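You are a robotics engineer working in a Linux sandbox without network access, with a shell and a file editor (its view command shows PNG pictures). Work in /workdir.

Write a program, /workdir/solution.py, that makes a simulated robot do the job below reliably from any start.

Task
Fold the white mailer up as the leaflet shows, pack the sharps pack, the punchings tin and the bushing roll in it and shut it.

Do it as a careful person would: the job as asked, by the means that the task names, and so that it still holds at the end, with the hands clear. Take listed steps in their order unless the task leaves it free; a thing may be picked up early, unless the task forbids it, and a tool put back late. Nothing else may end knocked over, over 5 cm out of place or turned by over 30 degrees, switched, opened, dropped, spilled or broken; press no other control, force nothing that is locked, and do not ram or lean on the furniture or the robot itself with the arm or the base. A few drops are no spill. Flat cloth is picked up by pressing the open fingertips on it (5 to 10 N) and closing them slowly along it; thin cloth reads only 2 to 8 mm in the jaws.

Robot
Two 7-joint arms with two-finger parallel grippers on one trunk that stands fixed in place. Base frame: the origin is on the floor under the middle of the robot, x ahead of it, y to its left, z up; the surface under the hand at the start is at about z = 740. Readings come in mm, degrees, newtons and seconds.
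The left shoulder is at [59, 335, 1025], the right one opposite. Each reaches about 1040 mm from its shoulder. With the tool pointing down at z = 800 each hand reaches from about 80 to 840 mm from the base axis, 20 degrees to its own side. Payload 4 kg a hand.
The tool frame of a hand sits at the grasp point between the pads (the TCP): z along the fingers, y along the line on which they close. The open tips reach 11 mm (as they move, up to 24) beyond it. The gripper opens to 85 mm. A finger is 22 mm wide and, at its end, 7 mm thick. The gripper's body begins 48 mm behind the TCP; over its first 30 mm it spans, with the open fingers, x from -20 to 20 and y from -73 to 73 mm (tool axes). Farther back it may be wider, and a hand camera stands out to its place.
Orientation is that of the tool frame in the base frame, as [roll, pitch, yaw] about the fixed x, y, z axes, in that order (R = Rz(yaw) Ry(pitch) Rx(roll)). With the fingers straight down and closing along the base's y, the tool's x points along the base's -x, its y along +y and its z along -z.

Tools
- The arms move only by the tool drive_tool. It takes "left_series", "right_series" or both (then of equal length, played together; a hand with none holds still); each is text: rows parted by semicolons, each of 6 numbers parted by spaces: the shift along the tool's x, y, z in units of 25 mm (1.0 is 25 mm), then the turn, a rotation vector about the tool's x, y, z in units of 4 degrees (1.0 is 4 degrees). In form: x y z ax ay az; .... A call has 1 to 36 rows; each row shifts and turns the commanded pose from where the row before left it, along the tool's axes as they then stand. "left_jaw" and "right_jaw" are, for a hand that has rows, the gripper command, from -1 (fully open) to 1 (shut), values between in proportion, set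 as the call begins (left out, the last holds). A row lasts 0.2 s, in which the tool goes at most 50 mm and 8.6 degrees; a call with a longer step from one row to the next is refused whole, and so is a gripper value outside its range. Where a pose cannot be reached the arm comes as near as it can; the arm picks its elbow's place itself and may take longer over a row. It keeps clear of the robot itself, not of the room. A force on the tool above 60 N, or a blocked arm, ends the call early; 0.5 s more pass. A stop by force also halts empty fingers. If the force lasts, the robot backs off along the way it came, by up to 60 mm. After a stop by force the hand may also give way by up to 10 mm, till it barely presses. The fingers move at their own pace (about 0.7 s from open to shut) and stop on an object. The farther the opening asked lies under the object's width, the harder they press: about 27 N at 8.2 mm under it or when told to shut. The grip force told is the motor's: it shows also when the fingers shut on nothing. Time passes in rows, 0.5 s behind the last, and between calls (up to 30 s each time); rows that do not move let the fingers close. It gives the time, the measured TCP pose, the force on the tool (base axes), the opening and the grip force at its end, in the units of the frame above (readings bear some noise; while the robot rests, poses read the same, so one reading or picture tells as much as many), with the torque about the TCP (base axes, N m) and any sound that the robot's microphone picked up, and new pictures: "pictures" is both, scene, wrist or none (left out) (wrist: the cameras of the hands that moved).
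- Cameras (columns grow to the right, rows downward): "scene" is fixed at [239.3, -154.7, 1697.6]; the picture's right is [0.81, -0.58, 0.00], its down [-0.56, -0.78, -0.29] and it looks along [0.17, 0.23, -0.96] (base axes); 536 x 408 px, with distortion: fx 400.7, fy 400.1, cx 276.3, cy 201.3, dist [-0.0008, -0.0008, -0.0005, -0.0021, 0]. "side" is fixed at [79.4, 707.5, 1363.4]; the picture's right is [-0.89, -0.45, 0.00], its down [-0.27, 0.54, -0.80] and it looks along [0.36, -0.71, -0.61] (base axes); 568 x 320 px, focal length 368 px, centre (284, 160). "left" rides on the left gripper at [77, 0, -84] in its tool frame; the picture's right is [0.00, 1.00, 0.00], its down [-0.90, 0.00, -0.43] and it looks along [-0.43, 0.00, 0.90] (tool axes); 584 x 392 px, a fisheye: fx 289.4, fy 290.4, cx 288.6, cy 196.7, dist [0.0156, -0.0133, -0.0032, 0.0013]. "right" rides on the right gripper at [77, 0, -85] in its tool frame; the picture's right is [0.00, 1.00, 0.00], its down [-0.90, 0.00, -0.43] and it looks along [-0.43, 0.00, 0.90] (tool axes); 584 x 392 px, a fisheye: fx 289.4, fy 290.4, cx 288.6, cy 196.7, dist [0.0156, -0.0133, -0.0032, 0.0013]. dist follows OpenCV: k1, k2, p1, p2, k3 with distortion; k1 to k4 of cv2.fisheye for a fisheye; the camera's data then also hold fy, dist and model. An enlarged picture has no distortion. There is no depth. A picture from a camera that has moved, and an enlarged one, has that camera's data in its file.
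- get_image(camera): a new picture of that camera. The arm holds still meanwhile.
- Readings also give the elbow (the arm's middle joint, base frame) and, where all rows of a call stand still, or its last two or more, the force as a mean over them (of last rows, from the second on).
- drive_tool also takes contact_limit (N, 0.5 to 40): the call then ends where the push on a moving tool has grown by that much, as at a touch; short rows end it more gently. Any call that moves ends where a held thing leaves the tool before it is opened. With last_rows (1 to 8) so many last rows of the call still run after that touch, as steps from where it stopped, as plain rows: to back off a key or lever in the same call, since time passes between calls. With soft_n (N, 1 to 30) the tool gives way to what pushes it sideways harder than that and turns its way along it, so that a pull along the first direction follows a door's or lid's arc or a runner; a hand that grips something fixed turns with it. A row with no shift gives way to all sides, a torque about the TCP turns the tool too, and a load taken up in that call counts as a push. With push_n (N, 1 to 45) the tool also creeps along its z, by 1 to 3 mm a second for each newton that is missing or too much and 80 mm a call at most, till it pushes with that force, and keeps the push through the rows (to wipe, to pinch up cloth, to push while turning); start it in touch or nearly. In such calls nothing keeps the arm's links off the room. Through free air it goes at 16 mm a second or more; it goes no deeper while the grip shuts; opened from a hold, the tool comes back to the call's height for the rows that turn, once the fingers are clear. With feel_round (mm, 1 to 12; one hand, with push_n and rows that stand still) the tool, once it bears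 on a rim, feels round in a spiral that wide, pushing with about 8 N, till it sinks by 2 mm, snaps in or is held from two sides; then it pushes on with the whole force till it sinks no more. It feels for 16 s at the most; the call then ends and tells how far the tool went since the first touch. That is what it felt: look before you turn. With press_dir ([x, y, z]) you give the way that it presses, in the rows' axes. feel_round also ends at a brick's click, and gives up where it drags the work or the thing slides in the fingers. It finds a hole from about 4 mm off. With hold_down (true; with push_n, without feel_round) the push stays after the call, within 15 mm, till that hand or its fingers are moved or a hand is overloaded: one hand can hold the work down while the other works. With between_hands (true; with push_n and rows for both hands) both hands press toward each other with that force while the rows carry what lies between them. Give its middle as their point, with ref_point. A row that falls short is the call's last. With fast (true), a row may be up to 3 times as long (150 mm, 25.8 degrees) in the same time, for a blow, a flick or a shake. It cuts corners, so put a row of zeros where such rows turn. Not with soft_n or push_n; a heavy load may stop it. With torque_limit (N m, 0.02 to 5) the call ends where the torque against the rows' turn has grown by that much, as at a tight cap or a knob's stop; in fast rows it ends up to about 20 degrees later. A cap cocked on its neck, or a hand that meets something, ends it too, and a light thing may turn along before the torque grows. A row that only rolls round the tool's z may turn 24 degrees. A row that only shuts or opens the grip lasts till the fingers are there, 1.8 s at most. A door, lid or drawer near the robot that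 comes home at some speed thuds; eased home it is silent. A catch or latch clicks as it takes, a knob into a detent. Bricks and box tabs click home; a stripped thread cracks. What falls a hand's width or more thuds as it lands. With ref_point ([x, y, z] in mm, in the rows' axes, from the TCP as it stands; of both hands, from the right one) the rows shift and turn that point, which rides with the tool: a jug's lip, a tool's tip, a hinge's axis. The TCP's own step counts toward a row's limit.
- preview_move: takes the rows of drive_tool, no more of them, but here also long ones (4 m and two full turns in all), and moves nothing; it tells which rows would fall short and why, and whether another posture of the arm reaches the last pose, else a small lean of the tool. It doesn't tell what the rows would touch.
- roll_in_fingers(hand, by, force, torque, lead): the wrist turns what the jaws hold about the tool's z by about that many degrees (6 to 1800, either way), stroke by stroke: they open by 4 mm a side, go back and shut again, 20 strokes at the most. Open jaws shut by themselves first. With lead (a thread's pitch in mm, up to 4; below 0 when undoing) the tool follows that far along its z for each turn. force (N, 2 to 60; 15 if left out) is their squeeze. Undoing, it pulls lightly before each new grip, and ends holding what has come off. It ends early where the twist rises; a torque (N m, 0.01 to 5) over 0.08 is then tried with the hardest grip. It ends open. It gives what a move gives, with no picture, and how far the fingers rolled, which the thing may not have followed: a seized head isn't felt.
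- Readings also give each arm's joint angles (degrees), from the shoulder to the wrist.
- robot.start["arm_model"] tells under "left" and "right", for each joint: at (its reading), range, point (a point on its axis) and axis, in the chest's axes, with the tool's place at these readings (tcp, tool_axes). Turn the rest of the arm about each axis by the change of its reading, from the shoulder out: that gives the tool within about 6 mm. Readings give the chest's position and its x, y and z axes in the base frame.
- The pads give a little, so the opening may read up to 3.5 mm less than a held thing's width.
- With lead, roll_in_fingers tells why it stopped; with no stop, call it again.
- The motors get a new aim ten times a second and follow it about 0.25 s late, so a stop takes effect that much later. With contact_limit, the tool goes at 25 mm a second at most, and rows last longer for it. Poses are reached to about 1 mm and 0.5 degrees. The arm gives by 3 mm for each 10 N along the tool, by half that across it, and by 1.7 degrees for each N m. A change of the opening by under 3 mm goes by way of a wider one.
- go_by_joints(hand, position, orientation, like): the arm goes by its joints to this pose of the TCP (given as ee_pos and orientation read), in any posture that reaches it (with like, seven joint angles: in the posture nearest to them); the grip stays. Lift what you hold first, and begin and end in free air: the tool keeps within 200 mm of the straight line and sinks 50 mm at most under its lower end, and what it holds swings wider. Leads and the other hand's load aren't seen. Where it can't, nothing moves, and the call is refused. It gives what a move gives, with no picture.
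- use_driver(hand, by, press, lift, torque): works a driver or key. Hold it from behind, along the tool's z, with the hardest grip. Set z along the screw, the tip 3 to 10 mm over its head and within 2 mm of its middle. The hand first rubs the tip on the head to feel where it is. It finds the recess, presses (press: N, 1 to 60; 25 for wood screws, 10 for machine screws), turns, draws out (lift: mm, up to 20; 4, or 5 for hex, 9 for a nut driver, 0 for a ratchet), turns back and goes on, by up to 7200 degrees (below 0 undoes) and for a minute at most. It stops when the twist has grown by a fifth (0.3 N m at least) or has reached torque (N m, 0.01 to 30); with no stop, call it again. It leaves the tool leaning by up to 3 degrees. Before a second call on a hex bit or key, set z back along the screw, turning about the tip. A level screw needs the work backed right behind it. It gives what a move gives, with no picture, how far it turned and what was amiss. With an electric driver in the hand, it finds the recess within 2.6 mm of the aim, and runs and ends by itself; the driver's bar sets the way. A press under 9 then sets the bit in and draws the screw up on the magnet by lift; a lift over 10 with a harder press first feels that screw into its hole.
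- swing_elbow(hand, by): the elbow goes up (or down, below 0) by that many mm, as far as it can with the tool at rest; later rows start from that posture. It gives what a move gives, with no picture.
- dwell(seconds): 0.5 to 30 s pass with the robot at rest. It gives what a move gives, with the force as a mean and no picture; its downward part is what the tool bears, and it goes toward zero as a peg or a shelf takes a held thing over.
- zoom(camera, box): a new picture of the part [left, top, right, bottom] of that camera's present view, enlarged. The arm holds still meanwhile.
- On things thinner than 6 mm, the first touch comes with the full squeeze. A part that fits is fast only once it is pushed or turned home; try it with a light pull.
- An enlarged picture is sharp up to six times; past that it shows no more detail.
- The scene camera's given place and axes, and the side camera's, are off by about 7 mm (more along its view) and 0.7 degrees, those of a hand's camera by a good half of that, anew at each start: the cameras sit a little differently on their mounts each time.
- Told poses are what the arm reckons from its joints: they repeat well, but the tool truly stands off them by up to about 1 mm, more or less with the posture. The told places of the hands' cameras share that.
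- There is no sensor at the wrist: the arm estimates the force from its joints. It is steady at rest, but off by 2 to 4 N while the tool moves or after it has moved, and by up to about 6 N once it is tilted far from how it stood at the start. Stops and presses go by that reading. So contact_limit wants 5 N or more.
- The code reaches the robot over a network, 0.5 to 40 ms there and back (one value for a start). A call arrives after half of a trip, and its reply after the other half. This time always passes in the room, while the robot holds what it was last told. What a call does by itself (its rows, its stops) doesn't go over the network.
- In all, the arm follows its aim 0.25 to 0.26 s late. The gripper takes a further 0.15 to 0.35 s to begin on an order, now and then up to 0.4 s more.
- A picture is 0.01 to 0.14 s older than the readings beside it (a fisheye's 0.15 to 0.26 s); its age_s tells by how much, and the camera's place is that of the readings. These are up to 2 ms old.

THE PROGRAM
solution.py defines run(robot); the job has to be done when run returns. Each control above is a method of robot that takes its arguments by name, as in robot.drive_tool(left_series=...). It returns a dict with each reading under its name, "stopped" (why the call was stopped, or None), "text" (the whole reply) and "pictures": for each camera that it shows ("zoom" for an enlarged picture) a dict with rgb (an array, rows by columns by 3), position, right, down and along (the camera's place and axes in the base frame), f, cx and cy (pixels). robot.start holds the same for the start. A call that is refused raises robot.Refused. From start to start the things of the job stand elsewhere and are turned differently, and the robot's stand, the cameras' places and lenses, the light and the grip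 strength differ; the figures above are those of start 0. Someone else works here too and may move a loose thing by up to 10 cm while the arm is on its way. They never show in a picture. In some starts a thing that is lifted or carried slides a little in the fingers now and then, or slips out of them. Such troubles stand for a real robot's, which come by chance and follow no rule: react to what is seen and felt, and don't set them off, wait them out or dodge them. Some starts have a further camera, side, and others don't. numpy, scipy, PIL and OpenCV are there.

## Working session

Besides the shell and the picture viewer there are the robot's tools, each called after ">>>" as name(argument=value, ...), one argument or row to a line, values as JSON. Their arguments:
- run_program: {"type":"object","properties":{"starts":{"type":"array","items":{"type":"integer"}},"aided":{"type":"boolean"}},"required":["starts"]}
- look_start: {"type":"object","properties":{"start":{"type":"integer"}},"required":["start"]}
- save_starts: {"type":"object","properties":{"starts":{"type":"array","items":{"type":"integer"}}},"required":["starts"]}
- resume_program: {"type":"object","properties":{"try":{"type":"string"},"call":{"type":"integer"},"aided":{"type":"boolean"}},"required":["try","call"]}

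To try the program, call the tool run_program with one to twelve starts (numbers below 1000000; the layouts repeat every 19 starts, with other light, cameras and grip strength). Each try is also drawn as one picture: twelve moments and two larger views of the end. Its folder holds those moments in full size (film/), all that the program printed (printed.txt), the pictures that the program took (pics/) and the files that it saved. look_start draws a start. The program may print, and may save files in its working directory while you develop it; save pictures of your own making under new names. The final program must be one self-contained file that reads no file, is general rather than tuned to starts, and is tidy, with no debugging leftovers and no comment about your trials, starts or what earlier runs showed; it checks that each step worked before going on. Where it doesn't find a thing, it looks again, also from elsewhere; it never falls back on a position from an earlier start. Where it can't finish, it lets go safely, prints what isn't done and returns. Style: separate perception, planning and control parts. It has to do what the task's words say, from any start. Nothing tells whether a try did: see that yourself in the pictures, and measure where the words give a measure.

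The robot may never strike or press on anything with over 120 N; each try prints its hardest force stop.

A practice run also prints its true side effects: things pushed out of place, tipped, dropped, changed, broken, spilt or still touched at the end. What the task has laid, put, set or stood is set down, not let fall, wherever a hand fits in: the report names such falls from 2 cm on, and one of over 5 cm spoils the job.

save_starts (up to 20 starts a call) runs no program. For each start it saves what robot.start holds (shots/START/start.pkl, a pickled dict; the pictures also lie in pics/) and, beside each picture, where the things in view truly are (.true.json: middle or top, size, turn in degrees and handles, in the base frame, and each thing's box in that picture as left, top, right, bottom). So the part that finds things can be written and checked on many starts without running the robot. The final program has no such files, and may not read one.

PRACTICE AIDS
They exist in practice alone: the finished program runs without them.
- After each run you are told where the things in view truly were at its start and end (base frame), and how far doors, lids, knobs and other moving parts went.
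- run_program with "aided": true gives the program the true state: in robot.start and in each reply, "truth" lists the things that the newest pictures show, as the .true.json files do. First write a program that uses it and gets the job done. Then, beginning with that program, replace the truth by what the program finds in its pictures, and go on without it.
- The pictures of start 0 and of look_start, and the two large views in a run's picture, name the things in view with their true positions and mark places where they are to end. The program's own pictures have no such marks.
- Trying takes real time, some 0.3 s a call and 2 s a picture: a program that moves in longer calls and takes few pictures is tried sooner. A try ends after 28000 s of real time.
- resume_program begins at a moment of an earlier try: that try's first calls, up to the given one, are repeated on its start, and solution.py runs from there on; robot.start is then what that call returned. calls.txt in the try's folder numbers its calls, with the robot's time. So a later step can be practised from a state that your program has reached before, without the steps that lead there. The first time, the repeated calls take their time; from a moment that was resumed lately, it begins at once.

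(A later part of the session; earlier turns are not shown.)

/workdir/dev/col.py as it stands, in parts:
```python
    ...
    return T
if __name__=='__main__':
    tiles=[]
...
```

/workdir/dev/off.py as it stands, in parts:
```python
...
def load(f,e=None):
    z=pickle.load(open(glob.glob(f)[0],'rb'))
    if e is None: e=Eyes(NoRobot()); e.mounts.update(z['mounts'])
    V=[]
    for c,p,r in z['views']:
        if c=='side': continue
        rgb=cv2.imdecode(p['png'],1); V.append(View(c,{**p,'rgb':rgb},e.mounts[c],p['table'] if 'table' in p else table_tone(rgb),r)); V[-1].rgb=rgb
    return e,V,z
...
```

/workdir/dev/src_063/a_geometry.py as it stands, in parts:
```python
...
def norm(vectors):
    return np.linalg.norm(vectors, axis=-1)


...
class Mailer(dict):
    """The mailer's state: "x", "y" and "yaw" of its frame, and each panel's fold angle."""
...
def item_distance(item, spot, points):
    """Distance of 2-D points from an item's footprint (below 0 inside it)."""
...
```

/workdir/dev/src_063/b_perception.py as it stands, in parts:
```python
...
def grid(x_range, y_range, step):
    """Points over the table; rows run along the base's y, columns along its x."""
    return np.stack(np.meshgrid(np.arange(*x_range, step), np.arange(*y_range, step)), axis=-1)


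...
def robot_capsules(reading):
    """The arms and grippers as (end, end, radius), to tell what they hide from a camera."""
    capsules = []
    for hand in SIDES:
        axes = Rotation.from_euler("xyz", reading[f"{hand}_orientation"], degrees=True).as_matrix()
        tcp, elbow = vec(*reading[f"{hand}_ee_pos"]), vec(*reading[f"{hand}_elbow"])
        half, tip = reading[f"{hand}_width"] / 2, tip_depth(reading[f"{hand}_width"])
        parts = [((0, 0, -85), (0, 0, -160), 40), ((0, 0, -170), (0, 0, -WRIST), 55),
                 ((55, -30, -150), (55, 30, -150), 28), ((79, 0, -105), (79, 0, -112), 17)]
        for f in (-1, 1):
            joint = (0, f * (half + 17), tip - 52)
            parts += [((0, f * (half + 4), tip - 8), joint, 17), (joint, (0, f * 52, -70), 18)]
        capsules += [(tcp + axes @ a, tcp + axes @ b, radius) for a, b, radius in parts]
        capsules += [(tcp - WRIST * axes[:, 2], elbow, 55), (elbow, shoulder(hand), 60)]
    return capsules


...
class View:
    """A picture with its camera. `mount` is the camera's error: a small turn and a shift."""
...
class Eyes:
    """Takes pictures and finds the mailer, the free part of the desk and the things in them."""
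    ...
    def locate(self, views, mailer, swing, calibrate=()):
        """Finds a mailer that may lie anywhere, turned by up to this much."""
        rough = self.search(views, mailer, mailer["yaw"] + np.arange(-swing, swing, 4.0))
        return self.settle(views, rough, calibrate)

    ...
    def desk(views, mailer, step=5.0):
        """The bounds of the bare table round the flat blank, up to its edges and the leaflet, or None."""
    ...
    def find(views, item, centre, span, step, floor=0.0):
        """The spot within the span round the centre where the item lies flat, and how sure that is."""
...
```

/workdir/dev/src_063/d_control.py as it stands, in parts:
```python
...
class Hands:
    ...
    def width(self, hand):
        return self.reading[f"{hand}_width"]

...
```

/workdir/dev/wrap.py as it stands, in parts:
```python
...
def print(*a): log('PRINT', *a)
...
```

```bash
cd /workdir; grep -n "def \|^class " src/c_planning.py; sed -n '/^def lookouts/,/^$/p' src/c_planning.py; sed -n '/^def overhead/,/^$/p' src/c_planning.py; sed -n '/def obstacles/,/def way_to_gate/p' src/c_planning.py; cat dev/t6.py
```

```text
30:def tool(camera, lean=0.0, toward=0.0):
35:def edgewise(along, outward, slant):
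42:def lowest_tip(axes):
47:def shifted(pose, shift):
51:def backed(pose, distance):
55:def raised(pose, height):
59:def wrist_roll(hand, pose):
64:class Plan:
68:    def __init__(self, mailer, side):
72:    def pose(self, point, axes, ref=TIP):
78:    def local(self, spot):
82:    def cramped(self, pose):
88:    def standby(self):
92:    def way_to_standby(self, pose):
105:    def viewpoints(self):
110:    def over_side(self):
113:    def hold(self, place):
128:    def edge_lift(self, hinge, outward, length, top, axes, ref, push):
131:        def at(radius, height):
138:    def front_lift(self, push):
141:    def wing_lift(self, push):
144:    def front_overfold(self, top):
147:        def at(out, height):
150:        def on_wall(a):
159:    def wing_handle(self, wing, back, lid):
168:    def back_overfold(self, top):
180:    def crease_opening(angle):
183:    def ear_fold(self, end, opening, top):
189:        def at(out, inward, up=0.0, width=opening):
201:    def lid_frame(self, tilt):
208:    def lid_tilt(self):
211:    def wing_grip(self, angle, tilt):
216:    def wing_fold(self, opening, top):
221:        def at(out, inward, width=opening):
230:    def tuck_grip(self, angle, tilt):
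237:    def inner_finger(self, point, lean=0.0, opening=0.0, behind_pad=0.0, across=0.0):
242:    def shoulder_lift(self, push):
245:        def at(*point):
255:    def on_inner_wall(outer, rolled, radius):
257:        def along(angle):
263:    def side_raise(self):
265:        def at(point, lean=45):
273:    def side_roll(self, opening):
281:    def side_regrip(self, opening):
288:    def side_close(self):
297:    def astride(self, opening, height):
300:    def over_tabs(self):
305:    def grasp(self, spot, height, width, tilt=(0, 0, 0)):
311:    def tilt_to_reach(self, spot):
317:    def way_to_gate(self, spot, camera, height, width):
322:    def way_into_box(self, berth, width):
327:    def obstacles(self, desk, spots):
337:    def gripper_room(spot, opening, blocks):
348:    def choose_grasp(self, item, spot, blocks, liked):
361:    def choose_berth(self, item, blocks):
371:    def shortfall(self, item, spot):
376:    def push(self, item, spot):
382:        def at(travel, height):
391:    def lid_finger(self, point, which, pitch=0.0):
396:    def astride_lid(self, tilt, tuck, radius=30.0):
407:    def lid_close(self, clearance):
418:    def lid_press(self):
421:        def at(aside, height):
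427:def item_rim(item, spot):
436:def item_gap(item, spot, thing, place):
440:def blank_route(mailer, goal, desk):
454:def working_room(route, item, spot):
468:def work_place(mailer, desk, spots):
474:    def merit(state):
481:def parking_spot(item, route, desk, spots):
485:    def merit(spot):
493:class Cage:
497:    def __init__(self, route):
506:    def pose(self, state, hand, gap, height=0.0):
515:    def paths(self, states, gap, height=0.0):
519:def overhead(hand, middle):
524:def lookouts(mailer, desk):
def lookouts(mailer, desk):
    """Poses from which the right hand's camera sees the desk, or clears the fixed cameras' view."""
    places = [(desk.far - 130, desk.right + 110), (max(desk.near + 100, 340), desk.right + 60),
              (mailer["x"], mailer["y"] - 150), (mailer["x"] + 150, mailer["y"] - 220)]
    return [Pose(vec(x, y, TABLE_Z + 230), tool(90)) for x, y in places]
def overhead(hand, middle):
    """High over the desk, on the hand's own side of this y, with the camera turned toward it."""
    return Pose(vec(440, middle - 200 * SIDES[hand], TABLE_Z + 240), tool(90 * SIDES[hand]))

    def obstacles(self, desk, spots):
        """The items, what stands round the desk and the open box, as blocks at local spots."""
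        case = Block(2000, 400, 30), Spot(vec(0, desk.right - 205), 0)
        backdrop = Block(400, 2000, 300), Spot(vec(desk.far + 385, 0), 0)
        leaflet = [(Block(400, 1000, height), Spot(vec(desk.far + setback, desk.leaflet_end + 495), 0))
                   for height, setback in ((60, 200), (300, 245))]
        blocks = [(block, self.local(spot)) for block, spot in (case, backdrop, *leaflet, *spots.items())]
        return blocks + (OPEN_BOX if self.mailer["back wall"] > 45 else [])

    @staticmethod
    def gripper_room(spot, opening, blocks):
        """The least distance between the blocks and a gripper that reaches down at a local spot.
        The gripper is a set of upright cylinders: x, y, the height of the foot and the radius."""
        half = opening / 2
        one_side = [(80, 0, 105, 20), (-40, 0, 105, 16), (0, 0, 100, 42), (55, 30, 160, 25),
                    (0, half + 18, 50, 13), (0, half + 9, 25, 10), (-6, half + 5, 0, 6), (6, half + 5, 0, 6)]
        x, y, foot, radius = np.vstack([one_side, one_side * vec(1, -1, 1, 1)]).T
        xy = spot.xy + np.column_stack([x, y]) @ turn(spot.yaw * EZ)[:2, :2].T
        return min(np.min((item_distance(block, place, xy) - radius)[foot < block.height])
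                   for block, place in blocks)

    def choose_grasp(self, item, spot, blocks, liked):
        """The local spot and the opening with which the item is best taken, and the room there."""
        middle = azimuth_of(spot.xy - shoulder(self.side)[:2]) + 55      # keeps the wrist off its stop
        turns = range(-80, 91, 10) if item.length == item.width else [wrap(spot.yaw - middle, 180)]
        options = []
        for azimuth in np.add(middle, turns):
            for spare in (7, 14, 24):
                grasp = self.local(Spot(spot.xy, azimuth))
                room = self.gripper_room(grasp, item.width + spare, blocks)
                merit = min(room, spare / 2) - 0.01 * abs(wrap(grasp.yaw - liked))
                options.append((merit, grasp, item.width + spare, room))
        return max(options, key=lambda option: option[0])[1:]

    def choose_berth(self, item, blocks):
        """The local spot nearest to the item's own at which the gripper can set it down, or None."""
        liked = BERTHS[item]
        for xy in sorted(grid((-26, 27), (-26, 33), 2).reshape(-1, 2), key=lambda xy: norm(xy - liked.xy)):
            berth = Spot(xy, liked.yaw)
            rooms = [item_gap(item, berth, block, place) for block, place in blocks]
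            if min(*rooms, self.gripper_room(berth, item.width + 6, blocks)) > 1:
                return berth
        return None

    def shortfall(self, item, spot):
        """How far an item in the box has yet to slide, so that the next finds room."""
        way, goal = PUSHES.get(item, (vec(0, 0), 0))
        return goal - way @ self.local(spot).xy

    def push(self, item, spot):
        """The shut fingers, leaning away from the other hand, slide an item in the box aside.
        Gives the way there, the pose behind the item and the stroke with the way off."""
        way, place = PUSHES[item][0], self.local(spot)
        behind = np.max((place.xy - item_rim(item, place)) @ way) + np.abs(way) @ (FINGER_Y, FINGER_X)

        def at(travel, height):
            return self.pose((*(place.xy + (travel - behind) * way), height), tool(270, 12))

        travel = self.shortfall(item, spot)
        way_there = [self.grasp(Spot(GATE, 270), 90, 0), at(-5, 90)]
        return way_there, at(-5, 13), [at(travel, 13), at(travel - 6, 15), at(travel - 6, 90)]

    # Lid

    def lid_finger(self, point, which, pitch=0.0):
        """Places the tip of the front (-1) or the rear (1) finger, the wrist pitched forward."""
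        ref = vec(-FINGER_X, which * (LID_OPENING + FINGER_Y) / 2, tip_depth(LID_OPENING))
        return self.pose(point, turn(pitch * EX) @ tool(180, 25), ref)

    def astride_lid(self, tilt, tuck, radius=30.0):
        """The front finger on the tuck flap, this far from its crease, and the rear one on or
        over the lid. The pose allows for how the arm gives under the flap's spring."""
        hinge, along, _ = self.lid_frame(tilt)
        _, flap, inward = self.lid_frame(tilt + tuck)
        both_touch = tilt - acos((radius * sin(tuck) + 2 * HALF_CARD) / LID_OPENING)
        pitch = max(both_touch, -15 * ramp(tilt, -60, -10))
        off_card = HALF_CARD + FINGER_Y / 2 * abs(cos(tilt + tuck - pitch))
        give = (tuck - 50) * vec(0, 0.09, -0.02)
        return self.lid_finger(hinge + LID * along + radius * flap - off_card * inward + give, -1, pitch)

    def lid_close(self, clearance):
        """The jaws bring the lid over, bend its flap till that clears the front wall by this much
        and lead it in. Gives the way there and the stroke."""
        span = 2 * FLOOR_Y + WALL * (cos(self.mailer["front wall"]) + cos(self.mailer["back wall"]))
        reach = span - 2 * HALF_CARD - clearance
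        tuck = np.clip(acos((reach ** 2 - LID ** 2 - TUCK ** 2) / (2 * LID * TUCK)), 105, 120)
        keys = [*np.linspace((min(self.lid_tilt - 10, 35), 50), (48, 60), 12), (52, 75), (53, 92),
                (54, tuck), (63, tuck), (70, tuck - 4), (74, tuck - 8, 24)]
        stroke = [self.astride_lid(*key) for key in keys]
        return [shifted(stroke[0], 160 * self.axes[:, 0]), stroke[0]], stroke

    def lid_press(self):
        """The rear finger presses the tucked lid level, the front one clear of the box.
        Gives the stroke and the way off."""
        def at(aside, height):
            return self.lid_finger((aside, LID_OPENING - FLOOR_Y - 11, height), 1)

        return [at(0, 76), at(0, WALL)], [at(0, 190), at(130, 190)]


def item_rim(item, spot):
    """Points round an item's footprint."""
    angles = np.arange(0, 360, 15)
    rim = np.column_stack([cos(angles), sin(angles)])
    if item.length > item.width:
        rim /= np.abs(rim).max(axis=1, keepdims=True)
    return spot.xy + (rim * (item.length / 2, item.width / 2)) @ turn(spot.yaw * EZ)[:2, :2].T


def item_gap(item, spot, thing, place):
    return item_distance(thing, place, item_rim(item, spot)).min()


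def blank_route(mailer, goal, desk):
    """States along which the flat blank slides to the goal within the desk's bounds."""
    swing = np.clip(wrap(goal["yaw"] - mailer["yaw"]), -110, 110)
    route = []
    for t in np.linspace(0, 1, 4 + int(abs(swing) / 4)):
        state = mailer.but({key: (1 - t) * mailer[key] + t * goal[key] for key in "xy"})
        state["yaw"] = mailer["yaw"] + t * swing
        corners = np.vstack(state.outlines())[:, :2]
        inward = (np.maximum(vec(desk.near - 70, desk.right + 5) - corners.min(axis=0), 0)
                  + np.minimum(vec(desk.far - 5, desk.left + 10) - corners.max(axis=0), 0))
        route.append(state.but({"x": state["x"] + inward[0], "y": state["y"] + inward[1]}))
    return [mailer] + route


def working_room(route, item, spot):
    """How far an item is from the sliding blank, and from the fingers that will work round it."""
    rim = item_rim(item, spot)
    room = min(-depth_in(outline[:, :2], rim).max() - 6 for state in route[1::2] + route[-1:]
               for outline in state.outlines())
    for signs in Cage(route[:1] + route[-1:]).signs.values():
        for state in route:
            room = min(room, item_distance(item, spot, state.to_base((NOTCH + 18) * signs)[:2]) - 20)
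    for x, y, radius in ((165, -73, 22), (148, 188, 22), (140, 130, 32), (222, 0, 20), (25, -135, 20)):
        for s in (-1, 1):
            room = min(room, item_distance(item, spot, route[-1].to_base([s * x, y, 0])[:2]) - radius)
    return room


def work_place(mailer, desk, spots):
    """Where the blank is best folded: square to the robot, in reach, with room round it."""
    x = min(max(405, desk.near + 122), desk.far - 295)
    highest = min(desk.left - 245, 175)
    options = [mailer.but({"x": x, "y": y, "yaw": SQUARE_YAW}) for y in highest - np.arange(0, 150, 10)]

    def merit(state):
        rooms = [working_room([state], item, spot) for item, spot in spots.items()]
        return min(rooms + [30]) - 0.05 * abs(state["y"] - 100)

    return max(options, key=merit)


def parking_spot(item, route, desk, spots):
    """A free place for an item, in easy reach and clear of the mailer on this route, or None."""
    neighbours = [(thing, place) for thing, place in spots.items() if thing is not item]

    def merit(spot):
        rooms = [item_gap(item, spot, *neighbour) - 15 for neighbour in neighbours]
        return min(*rooms, working_room(route, item, spot), 25) - 0.02 * norm(spot.xy - spots[item].xy)

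    cells = grid((desk.near + 70, min(desk.far - 70, 680)), (desk.right + 65, route[-1]["y"] - 200), 25)
    return max((Spot(xy, 0.0) for xy in cells.reshape(-1, 2)), key=merit, default=None)


class Cage:
    """Both hands' shut fingers in diagonally opposite notches of the flat blank. They are chosen
    so that along a route the hands keep to their own sides and the wrists off their stops."""

    def __init__(self, route):
        signs = max((vec(x, y, 0) for x in (1, -1) for y in (-1, 1)),
                    key=lambda signs: min(-(state.axes @ (NOTCH * signs))[1] for state in route))
        self.signs = {hand: s * signs for hand, s in SIDES.items()}
        self.camera = dict.fromkeys(SIDES, 0)      # 0 toward the blank's middle, 180 away from it
        for hand in SIDES:
            if any(abs(wrist_roll(hand, self.pose(state, hand, 0))) > 158 for state in route):
                self.camera[hand] = 180

    def pose(self, state, hand, gap, height=0.0):
        """The fingers between an ear and a side, this far from both edges."""
        signs, camera = self.signs[hand], self.camera[hand]
        lean = np.clip((norm(state.to_base(NOTCH * signs)[:2] - shoulder(hand)[:2]) - 670) / 5, 0, 15)
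        inward = 90 + 90 * signs[0]
        point = (NOTCH + (gap, gap + FINGER_Y, 0)) * signs + height * EZ
        axes = tool(inward + camera, lean, inward)
        return Plan(state, "right").pose(point, axes, TIP + FINGER_X * heading(camera))

    def paths(self, states, gap, height=0.0):
        return {hand: [self.pose(state, hand, gap, height) for state in states] for hand in SIDES}


def overhead(hand, middle):
    """High over the desk, on the hand's own side of this y, with the camera turned toward it."""
    return Pose(vec(440, middle - 200 * SIDES[hand], TABLE_Z + 240), tool(90 * SIDES[hand]))


def lookouts(mailer, desk):
    """Poses from which the right hand's camera sees the desk, or clears the fixed cameras' view."""
    places = [(desk.far - 130, desk.right + 110), (max(desk.near + 100, 340), desk.right + 60),
              (mailer["x"], mailer["y"] - 150), (mailer["x"] + 150, mailer["y"] - 220)]
    return [Pose(vec(x, y, TABLE_Z + 230), tool(90)) for x, y in places]
exec(open('/workdir/dev/off.py').read()); sys.path.insert(0,'dev'); from col import truth
for s in range(1900,1920):
    st=pickle.load(open(f'shots/{s}/start.pkl','rb')); T=truth(s)
    class R:
        start=st
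        def get_image(s,camera): return st
    e=Eyes(R()); V=e.look(st); f=e.locate(V,Mailer(x=500),180,CAMERAS); d=e.desk(V,f.mailer); t=true_state(T)
    o=[]
    for i in ITEMS:
        p=e.find_on_desk(V,i,d); o.append(None if not p else round(norm(p.xy-T[i.name]['centre'][:2])) if i.name in T else '?')
    print(s,'%.2f'%f.support,f.count,vec(*[wrap(f.mailer[k]-t[k]) for k in ('x','y','yaw')]),vec(*d),o,flush=True)
```

```bash
cd /workdir; cat src/a_geometry.py | head -150; cat runs/064_start388/pics/483_right.json; echo; cat runs/064_start388/pics/481_scene.json; echo; ls runs/064_start388/pics/*.png | head -30; sed -n 64,126p src/c_planning.py
```

```text
"""Folds the white mailer as its leaflet shows, packs the three things in it and shuts it.

Parts: geometry (the mailer's cut), perception (pictures to poses), planning (poses to paths),
control (paths to robot calls) and the job, which takes the leaflet's steps and checks each.
Units are mm, degrees and newtons. The mailer's frame has its origin on the table under the
middle of the floor panel, X to the right, Y toward the lid and Z up.
"""
import re
from collections import namedtuple
from functools import partial
from itertools import groupby

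import cv2
import numpy as np
from scipy import ndimage
from scipy.spatial.transform import Rotation

# ---------------------------------------------------------------------------------------------
# Geometry
# ---------------------------------------------------------------------------------------------

TABLE_Z = 740.0
SIDES = {"left": -1, "right": 1}
EX, EY, EZ = np.eye(3)
WRIST = 310.0                      # behind the TCP

HALF_CARD = 1.4                    # half the card's thickness; creases lie in its middle plane
FLOOR_X, FLOOR_Y = 93.2, 59.0      # half sizes of the floor
WALL, WALL_TOP, INNER_WALL = 58.0, 6.9, 54.3
EAR, WING, LID, TUCK = 54.0, 47.8, 114.7, 51.1
EAR_X, WING_X = 90.0, 82.2         # their creases

Panel = namedtuple("Panel", "parent hinge axis outline")
Item = namedtuple("Item", "name colour length width height")
Spot = namedtuple("Spot", "xy yaw")

PACK = Item("sharps pack", "green", 104.0, 38.0, 17.0)
TIN = Item("punchings tin", "blue", 48.0, 48.0, 18.0)
ROLL = Item("bushing roll", "red", 44.0, 44.0, 16.0)
ITEMS = (PACK, TIN, ROLL)


def vec(*values):
    return np.array(values, float)


def cos(angle):
    return np.cos(np.radians(angle))


def sin(angle):
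    return np.sin(np.radians(angle))


def acos(value):
    return np.degrees(np.arccos(np.clip(value, -1, 1)))


def ramp(values, zero, one):
    return np.clip((values - zero) / (one - zero), 0, 1)


def heading(azimuth):
    return vec(cos(azimuth), sin(azimuth), 0)


def azimuth_of(vector):
    return np.degrees(np.arctan2(vector[1], vector[0]))


def wrap(angle, period=360):
    return (angle + period / 2) % period - period / 2


def norm(vectors):
    return np.linalg.norm(vectors, axis=-1)


def unit(vectors):
    return vectors / np.maximum(norm(vectors), 1e-9)[..., None]


def dot(a, b):
    return np.sum(a * b, axis=-1)


def turn(rotvec):
    return Rotation.from_rotvec(np.radians(rotvec)).as_matrix()


def rotvec_of(matrix):
    return np.degrees(Rotation.from_matrix(matrix).as_rotvec())


def other(side):
    return "left" if side == "right" else "right"


def shoulder(side):
    return vec(59, -335 * SIDES[side], 1025)


def tip_depth(opening):
    """How far the fingertips reach beyond the TCP at this opening."""
    return np.sqrt(57.5 ** 2 - (opening / 2 - 5.7) ** 2) - 33.2


def cut_panels():
    """The panels of the flat blank, parents first. Outlines are convex and run anticlockwise."""
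    panels = {}

    def add(name, parent, hinge, axis, points):
        outline = cv2.convexHull(np.float32(points))[:, 0].astype(float)
        panels[name] = Panel(parent, vec(*hinge, HALF_CARD), axis, outline)

    def about_y(half):
        return half + [(-x, y) for x, y in half]

    add("floor", None, (0, 0), EX, about_y([(FLOOR_X, -FLOOR_Y), (FLOOR_X, FLOOR_Y)]))
    add("front wall", "floor", (0, -FLOOR_Y), -EX, about_y([(EAR_X, -116.8), (EAR_X, -FLOOR_Y)]))
    add("back wall", "floor", (0, FLOOR_Y), EX, about_y([(EAR_X, FLOOR_Y), (EAR_X, 117)]))
    add("lid", "back wall", (0, 117), EX, about_y([(WING_X, 117), (WING_X, 231.7)]))
    add("tuck flap", "lid", (0, 231.7), EX,
        about_y([(77, 231.7), (77, 261), (75.3, 269.3), (70.6, 276.4), (63.5, 281.1), (55, 282.8)]))
    ear = [(EAR_X, 62.4), (140.3, 62.4), (144, 66), (144, 99.1), (119, 112.6), (EAR_X, 114.7)]
    wing = [(WING_X, 119.6), (89, 120.8), (97.5, 125.1), (106, 133.1), (116.5, 147.1),
            (130, 167.9), (130, 207.1), (WING_X, 224.3)]
    strips = [("outer wall", [(FLOOR_X, FLOOR_Y), (96.7, 60.4), (151.2, 60.4)]),
              ("wall top", [(151.2, 56.1), (158.1, 56)]),
              ("inner wall", [(158.1, 56), (212.4, 52.9)])]
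    for side, s in SIDES.items():
        for end, t in (("front", -1), ("back", 1)):
            add(f"{side} {end} ear", f"{end} wall", (s * EAR_X, 0), -s * EY,
                [(s * x, t * y) for x, y in ear])
        add(f"{side} lid wing", "lid", (s * WING_X, 0), -s * EY, [(s * x, y) for x, y in wing])
        parent = "floor"
        for strip, half in strips:
            add(f"{side} {strip}", parent, (s * half[0][0], 0), -s * EY,
                [(s * x, t * y) for x, y in half for t in (-1, 1)])
            parent = f"{side} {strip}"
    return panels


PANELS = cut_panels()


def depth_in(outline, points):
    """How far 2-D points lie inside a convex outline (below 0 outside it)."""
    along = unit(np.roll(outline, -1, axis=0) - outline)
    inward = np.column_stack([-along[:, 1], along[:, 0]])
{"position": [366.4, -107.1, 981.7], "right": [1.0, -0.0013, -0.0024], "down": [-0.0019, -0.9578, -0.2875], "along": [-0.002, 0.2875, -0.9578], "f": 289.4, "cx": 288.6, "cy": 196.7, "fy": 290.4, "dist": [0.0156, -0.0133, -0.0032, 0.0013], "model": "fisheye", "age_s": 0.224}
{"position": [186.3, -161.1, 1717.2], "right": [0.5962, -0.8028, 0.0], "down": [-0.7705, -0.5722, -0.281], "along": [0.2256, 0.1675, -0.9597], "f": 349.6, "cx": 276.3, "cy": 201.3, "fy": 349.1, "dist": [-0.0008, -0.0008, -0.0005, -0.0021, 0], "model": "radial", "age_s": 0.094}
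runs/064_start388/pics/000_left.png
runs/064_start388/pics/000_right.png
runs/064_start388/pics/000_scene.png
runs/064_start388/pics/000_side.png
runs/064_start388/pics/002_scene.png
runs/064_start388/pics/003_left.png
runs/064_start388/pics/004_right.png
runs/064_start388/pics/010_scene.png
runs/064_start388/pics/011_left.png
runs/064_start388/pics/012_right.png
runs/064_start388/pics/016_left.png
runs/064_start388/pics/017_right.png
runs/064_start388/pics/027_left.png
runs/064_start388/pics/028_right.png
runs/064_start388/pics/031_left.png
runs/064_start388/pics/032_right.png
runs/064_start388/pics/036_left.png
runs/064_start388/pics/037_right.png
runs/064_start388/pics/040_left.png
runs/064_start388/pics/042_right.png
runs/064_start388/pics/044_scene.png
runs/064_start388/pics/051_left.png
runs/064_start388/pics/052_right.png
runs/064_start388/pics/062_right.png
runs/064_start388/pics/068_left.png
runs/064_start388/pics/069_right.png
runs/064_start388/pics/079_left.png
runs/064_start388/pics/080_right.png
runs/064_start388/pics/086_left.png
runs/064_start388/pics/087_right.png
class Plan:
    """Paths for the work on one side of the mailer; the left side is the right one mirrored.
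    The hand of that side works while the other holds the mailer down."""

    def __init__(self, mailer, side):
        self.mailer, self.side, self.sign = mailer, side, SIDES[side]
        self.axes = mailer.axes @ np.diag([self.sign, 1, 1])

    def pose(self, point, axes, ref=TIP):
        """The pose that puts the tool's point `ref` at this point of the mailer's frame."""
        axes = self.axes @ axes
        position = self.mailer.origin + self.axes @ vec(*point) - axes @ ref
        return Pose(position, axes @ np.diag([1, self.sign, 1]))

    def local(self, spot):
        x, y, _ = self.mailer.to_local([*spot.xy, 0])
        return Spot(vec(self.sign * x, y), self.sign * (spot.yaw - self.mailer["yaw"]))

    def cramped(self, pose):
        """Whether the wrist would come so near the shoulder that the elbow can hardly bend enough."""
        return norm(backed(pose, WRIST).position - shoulder(self.side)) < 245

    # Looking and holding

    def standby(self):
        """Clear of the mailer, with all of it in the hand's camera."""
        return self.pose((190, -30, 110), tool(180, 42))

    def way_to_standby(self, pose):
        """First up, from over the box forward past the lid's wings, then out to the hand's own
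        side. A wrist that leans to the front is first set upright, or it would meet its shoulder."""
        tip = pose.position + pose.axes @ TIP
        x, y, z = (tip - self.mailer.origin) @ self.axes
        forward = GATE[1] - y if abs(x) < WING_X and GATE[1] < y < FLOOR_Y else 0
        out, up = max(140 - x, 0), max(90 - z, 0)
        front_lean = max(90 - acos(pose.axes[:, 2] @ self.axes[:, 1]), 0)
        axes = turn(-front_lean * self.mailer.axes[:, 0]) @ pose.axes
        upright = Pose(tip - axes @ TIP, axes)
        aside = [shifted(upright, self.axes @ (across, forward, up)) for across in (0, out)]
        return [raised(pose, up), *aside, self.standby()]

    def viewpoints(self):
        """Far apart and turned against each other, so that the camera's errors show."""
        return [self.pose((125, -50, 110), tool(95, 10)), self.pose((125, 200, 110), tool(180, 10)),
                self.pose((125, 170, 110), tool(262, 10)), self.standby()]

    def over_side(self):
        return self.pose((170, 15, 70), tool(265))

    def hold(self, place):
        """The other hand's pose just over a place, its opening and the force with which it presses."""
        if place == "on the far side wall":
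            point = (-FLOOR_X - HALF_CARD, 0, WALL + 2 * HALF_CARD + HOVER)
            pose = self.pose(point, tool(180, 16, 180), vec(-4, 0, tip_depth(70)))
            return Hold(pose, 70, self.axes @ vec(4, 0, -30))
        xy, axes, bias = {"behind the front wall": ((0, 15), tool(90, 30, 120), -4 * EY),
                          "on the lid": ((-25, 185), tool(90, 25, 180), 4 * EX),
                          "out of the back wall's way": ((-10, -32), tool(-85, 17, -90), 0),
                          "on the floor": ((-25, 0), tool(0, 30, 180), 0)}[place]
        pose = self.pose((*xy, 2 * HALF_CARD + HOVER), axes, lowest_tip(axes))
        return Hold(pose, 0, self.axes @ (bias - 36 * EZ))

    # Front and back wall
```

View /workdir/runs/064_start388/pics/481_scene.png

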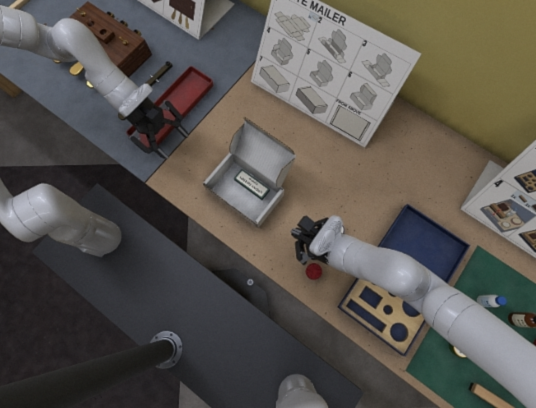

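```bash
cd /workdir; cat > dev/t7.py <<'EOF'
exec(open('/workdir/dev/off.py').read())
import json,os
from PIL import Image
def pic(run,n):
    f=glob.glob(f'runs/{run}/pics/{n:03d}_*.json')[0]; j=json.load(open(f)); j={k:(np.array(v) if isinstance(v,list) else v) for k,v in j.items()}
    j['rgb']=np.array(Image.open(f[:-5]+'.png').convert('RGB')); return os.path.basename(f)[4:-5],j
def pic0(run,c):
    f=f'runs/{run}/pics/000_{c}.json'; j=json.load(open(f)); j['rgb']=np.array(Image.open(f[:-5]+'.png').convert('RGB')); return j
C=np.array([[0,1,0],[-.9,0,-.43],[-.43,0,.9]]).T; C/=norm(C.T)
def reading(P,elb,width):
    r={}
    for h in SIDES:
        p=P[h]; A=np.array([p[k] for k in('right','down','along')]).T@C.T
        r[h+'_orientation']=Rotation.from_matrix(A).as_euler('xyz',degrees=True); r[h+'_ee_pos']=p['position']-A@vec(77,0,-85); r[h+'_width']=width[h]; r[h+'_elbow']=elb[h]
    return r
def views(e,run,ns,elb,width):
    P=dict(pic(run,n) for n in ns); r=reading(P,elb,width)
    V=[View(c,P[c],e.mounts[c],e.tables[c],r) for c in P]
    for v in V: v.rgb=P[v.camera]['rgb']
    return V
def eyes(run):
    class R: start={'pictures':{c:pic0(run,c) for c in CAMERAS}}
    return Eyes(R())
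E0={'left':(239,365,1404),'right':(263,-400,1387)}
if __name__=='__main__':
    run='064_start388'; e=eyes(run)
    V0=views(e,run,(2,3,4),E0,dict(left=85,right=85)); V1=views(e,run,(10,11,12),E0,dict(left=85,right=85))
    f=e.locate(V0,Mailer(x=500),180,CAMERAS); f=e.locate(V1,f.mailer,180,CAMERAS); d=e.desk(V0+V1,f.mailer); print(d)
    low, high = vec(d.near - 30, d.right), vec(d.far + 30, d.left + 10)
    for i in ITEMS: print(i.name,e.find(V0+V1,i,(low+high)/2,(high-low)/2,2.5))
    for elb in ((200,-700,1150),(250,-650,1250),(150,-600,1350)):
        V=views(e,run,(481,482,483),{'left':(200,750,1150),'right':elb},dict(left=70,right=0))
        for i in ITEMS: print(elb,i.name,e.find(V,i,(low+high)/2,(high-low)/2,2.5))
EOF
python dev/t7.py
```

```text
Desk(near=np.float64(255.0), far=np.float64(715.0), right=np.float64(-290.0), left=np.float64(345.0), leaflet_end=np.float64(-115.0))
sharps pack (Spot(xy=array([ 582.5, -195. ]), yaw=np.float64(155.0)), 0.5599126815795898)
punchings tin (Spot(xy=array([ 460. , -172.5]), yaw=0.0), 0.42347440123558044)
bushing roll (Spot(xy=array([ 332.5, -190. ]), yaw=0.0), 0.7616405487060547)
(200, -700, 1150) sharps pack (Spot(xy=array([430.,  95.]), yaw=np.float64(90.0)), 0.6334859132766724)
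(200, -700, 1150) punchings tin (Spot(xy=array([722.5, 330. ]), yaw=0.0), 0.38904184103012085)
(200, -700, 1150) bushing roll (Spot(xy=array([ 332.5, -192.5]), yaw=0.0), 0.7927532196044922)
(250, -650, 1250) sharps pack (Spot(xy=array([430.,  95.]), yaw=np.float64(90.0)), 0.6334859132766724)
(250, -650, 1250) punchings tin (Spot(xy=array([722.5, 330. ]), yaw=0.0), 0.38904184103012085)
(250, -650, 1250) bushing roll (Spot(xy=array([ 332.5, -192.5]), yaw=0.0), 0.7927532196044922)
(150, -600, 1350) sharps pack (Spot(xy=array([430.,  95.]), yaw=np.float64(90.0)), 0.6334859132766724)
(150, -600, 1350) punchings tin (Spot(xy=array([722.5, 330. ]), yaw=0.0), 0.38904184103012085)
(150, -600, 1350) bushing roll (Spot(xy=array([ 332.5, -192.5]), yaw=0.0), 0.7927532196044922)
```

```bash
cd /workdir; nproc; ls -d runs/06[34]_*; cat > dev/t8.py <<'EOF'
import sys; sys.path.insert(0,'dev')
src=open('dev/t7.py').read().split("if __name__")[0]; exec(src)
def scoremap(views,item,centre,span,step):
    cells = grid(*zip(centre - span, centre + span), step)
    half = step * np.ceil((item.length / 2 + 22) / step)
    patch = grid((-half, half + step / 2), (-half, half + step / 2), step)
    labelled = item is not ROLL
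    colours = [view.colours(cells, item.height * (0.9 if labelled else 0.6)) for view in views]
    seen = np.maximum(sum(c["seen"] for c in colours), 1)
    own, pale, table = (sum(c[name] for c in colours) / seen for name in (item.colour, "pale", "table"))
    S=0
    for yaw in np.arange(0, 180, 2 * step) if item.length > item.width else [0.0]:
        distance = item_distance(item, Spot(np.zeros(2), yaw), patch)
        mean = partial(band_mean, distance, step)
        face = mean(np.maximum(0.5 * own, pale) if labelled else own, -99, -5)
        rim = np.maximum(mean(own, -3.5, 0), 0.4 * mean(table, 7, 14) ** 8) ** 0.5
        S=np.maximum(S,face * rim * (1 - mean(table, -99, 0)) * (1 - mean(own, 4 * labelled, 14)) ** 2)
    return cells,np.nan_to_num(S)
def peaks(cells,S,n=3):
    S=S.copy(); o=[]
    for _ in range(n):
        k=np.unravel_index(np.argmax(S),S.shape)
        if S[k]>.2: o.append('%d,%d:%.2f'%(*cells[k],S[k]))
        S[norm(cells-cells[k])<60]=0
    return ' '.join(o)
def triples(run):
    F={int(os.path.basename(f)[:3]):os.path.basename(f)[4:-5] for f in glob.glob(f'runs/{run}/pics/*.json') if not os.path.basename(f).startswith('000')}
    return [(n,n+1,n+2) for n in sorted(F) if [F.get(n+k) for k in range(3)]==['scene','left','right']]
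def one(run):
    e=eyes(run); T=triples(run); W=dict(left=85,right=85); out=[]
    V0=views(e,run,T[0],E0,W); V1=views(e,run,T[1],E0,W)
    f=e.locate(V0,Mailer(x=500),180,CAMERAS); f=e.locate(V1,f.mailer,180,CAMERAS); d=e.desk(V0+V1,f.mailer)
    low, high = vec(d.near - 30, d.right), vec(d.far + 30, d.left + 10)
    out.append(f'{run} {vec(*d)}')
    out.append('  survey '+' | '.join(peaks(*scoremap(V0+V1,i,(low+high)/2,(high-low)/2,2.5)) for i in ITEMS))
    for t in [t for t in T if t[0]>300][0:3:2]:
        V=views(e,run,t,{'left':(200,750,1150),'right':(250,-650,1250)},dict(left=0,right=0))
        out.append(f'  {t[0]}    '+' | '.join(peaks(*scoremap(V,i,(low+high)/2,(high-low)/2,2.5)) for i in ITEMS))
    return '\n'.join(out)
if __name__=='__main__':
    from multiprocessing import Pool
    cv2.setNumThreads(1)
    with Pool(4) as p:
        for o in p.imap(one,[os.path.basename(r) for r in sorted(glob.glob('runs/06[34]_*'))]): print(o,flush=True)
EOF
time OMP_NUM_THREADS=1 python dev/t8.py 2>&1
```

```text
2
runs/063_start380
runs/063_start381
runs/063_start383
runs/063_start384
runs/063_start385
runs/063_start387
runs/063_start389
runs/063_start392
runs/063_start393
runs/063_start394
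runs/063_start395
runs/063_start398
runs/064_start382
runs/064_start386
runs/064_start388
runs/064_start390
runs/064_start391
runs/064_start396
runs/064_start397
063_start380 [ 250.   730.  -193.8  450.  -125. ]
  survey 570,-108:0.52 | 430,-88:0.58 | 355,-123:0.72
  391    572,-108:0.50 | 595,-88:0.20 | 
  436    407,178:0.61 407,238:0.25 372,128:0.21 |  | 
063_start381 [ 295.  765. -190.  455.  -25.]
  survey 715,-100:0.52 | 445,-130:0.57 745,-115:0.21 | 597,-7:0.78
  425    717,-97:0.59 | 745,-112:0.23 | 585,-45:0.75
  470    422,185:0.67 422,245:0.29 387,135:0.23 |  | 587,-45:0.75
063_start383 [ 200.  680. -235.  400. -140.]
  survey 557,-72:0.56 | 420,-127:0.55 | 317,-155:0.84
  398    562,-67:0.54 |  | 
  443    385,162:0.66 350,112:0.34 417,110:0.29 |  | 
063_start384 [ 200.  680. -140.  500.  -45.]
  survey 497,-90:0.58 | 572,45:0.48 | 607,-82:0.68
  427    497,-90:0.75 | 270,-72:0.61 525,-92:0.23 | 607,-80:0.72
  471    382,142:0.79 352,90:0.34 382,202:0.31 | 267,-75:0.35 | 607,-80:0.72
063_start385 [ 300.  785. -235.  400.  -90.]
  survey 685,-165:0.51 | 472,-170:0.55 | 380,-192:0.74
  480    685,-167:0.52 | 700,-195:0.20 | 
  524    430,117:0.61 395,67:0.25 460,55:0.23 |  | 
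063_start387 [ 245.  715. -245.  395.  -65.]
  survey 580,-90:0.49 | 425,-192:0.29 | 310,-105:0.75
  408    577,-90:0.62 | 605,-105:0.21 | 
  451    397,142:0.75 397,202:0.31 365,90:0.28 |  | 
063_start389 [ 250.  730. -190.  450.  -50.]
  survey 455,-62:0.57 | 327,-40:0.53 442,-92:0.22 | 355,-130:0.79
  426    492,-97:0.20 | 612,-50:0.51 520,-100:0.24 | 
  458    415,172:0.72 415,232:0.32 415,112:0.30 | 612,-50:0.50 | 
063_start392 [ 200.  680. -290.  350. -135.]
  survey 475,-187:0.58 | 275,-170:0.56 490,-215:0.22 | 562,-160:0.73
  396    477,-190:0.35 | 270,-172:0.31 | 562,-160:0.72
  441    385,107:0.71 350,57:0.30 385,167:0.29 | 270,-172:0.30 | 562,-160:0.72
063_start393 [ 245.  730. -240.  400.  -95.]
  survey 677,-150:0.46 | 587,7:0.52 | 367,-155:0.77
  421    675,-152:0.53 | 535,-120:0.61 707,-150:0.22 | 425,-132:0.57
  466    397,110:0.61 365,57:0.30 397,170:0.25 | 535,-122:0.36 | 425,-132:0.27
063_start394 [ 200.  670. -240.  400. -120.]
  survey 435,-112:0.54 | 540,-172:0.46 | 307,-155:0.68
  408     | 540,-172:0.51 | 307,-155:0.36
  440    385,160:0.66 382,220:0.32 385,100:0.28 | 540,-177:0.34 | 307,-155:0.25
063_start395 [ 245.  730. -285.  350. -150.]
  survey 685,-240:0.47 | 387,-167:0.52 | 342,-237:0.75
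  397    685,-237:0.59 | 655,-240:0.22 715,-237:0.22 | 342,-237:0.88
  442    407,110:0.63 372,60:0.29 405,170:0.27 |  | 342,-237:0.88
063_start398 [ 200.  680. -240.  400.  -80.]
  survey 630,-182:0.51 | 360,-187:0.55 | 457,-162:0.80
  410    625,-180:0.54 |  | 
  455    380,115:0.67 380,175:0.30 350,62:0.28 |  | 
064_start382 [ 245.  710. -240.  400.  -60.]
  survey 375,-110:0.55 | 585,-157:0.36 | 505,-145:0.67
  412     | 585,-160:0.48 330,-147:0.20 | 505,-145:0.53
  444    410,162:0.70 410,222:0.31 410,102:0.30 | 587,-162:0.35 | 505,-145:0.57
064_start386 [ 300.  770. -340.  300. -190.]
  survey 452,-265:0.55 | 337,-210:0.53 440,-287:0.20 | 560,-222:0.75
  394     |  | 562,-222:0.78
  426    427,55:0.68 427,115:0.35 495,67:0.28 |  | 562,-222:0.59
064_start388 [ 255.  715. -290.  345. -115.]
  survey 582,-195:0.56 | 460,-172:0.42 250,10:0.34 612,92:0.34 | 332,-190:0.76
  388    585,-197:0.52 640,-222:0.24 | 722,330:0.40 370,102:0.30 370,42:0.30 | 332,-192:0.79
  432    402,100:0.59 367,50:0.26 437,50:0.22 | 722,330:0.39 267,330:0.36 362,90:0.35 | 332,-192:0.77
064_start390 [ 295.  775. -290.  350. -200.]
  survey 665,-235:0.50 | 367,-187:0.52 | 647,-145:0.79
  410    662,-235:0.58 | 690,-227:0.22 | 647,-145:0.73
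  455    422,107:0.67 420,167:0.27 387,57:0.27 |  | 647,-145:0.72
064_start391 [ 250.  725. -240.  400.  -55.]
  survey 557,-147:0.62 | 357,-162:0.55 | 640,-175:0.72
  419    557,-147:0.61 | 355,-165:0.24 | 640,-175:0.77
  463    402,130:0.75 402,190:0.33 402,70:0.30 | 355,-165:0.23 | 640,-175:0.77
064_start396 [ 295.  765. -340.  300. -220.]
  survey 525,-242:0.44 | 415,-275:0.47 | 650,-232:0.67
  407    527,-240:0.35 |  | 650,-230:0.76
  451    417,57:0.67 382,7:0.27 417,117:0.25 |  | 650,-230:0.77
064_start397 [ 295.  765. -240.  400.  -85.]
  survey 672,-160:0.50 | 462,-130:0.42 | 345,-55:0.70
  414    667,-162:0.54 | 677,-190:0.22 | 
  458    422,157:0.66 422,217:0.27 387,107:0.27 |  | 
real	1m2.142s
user	2m0.282s
sys	0m2.127s
```

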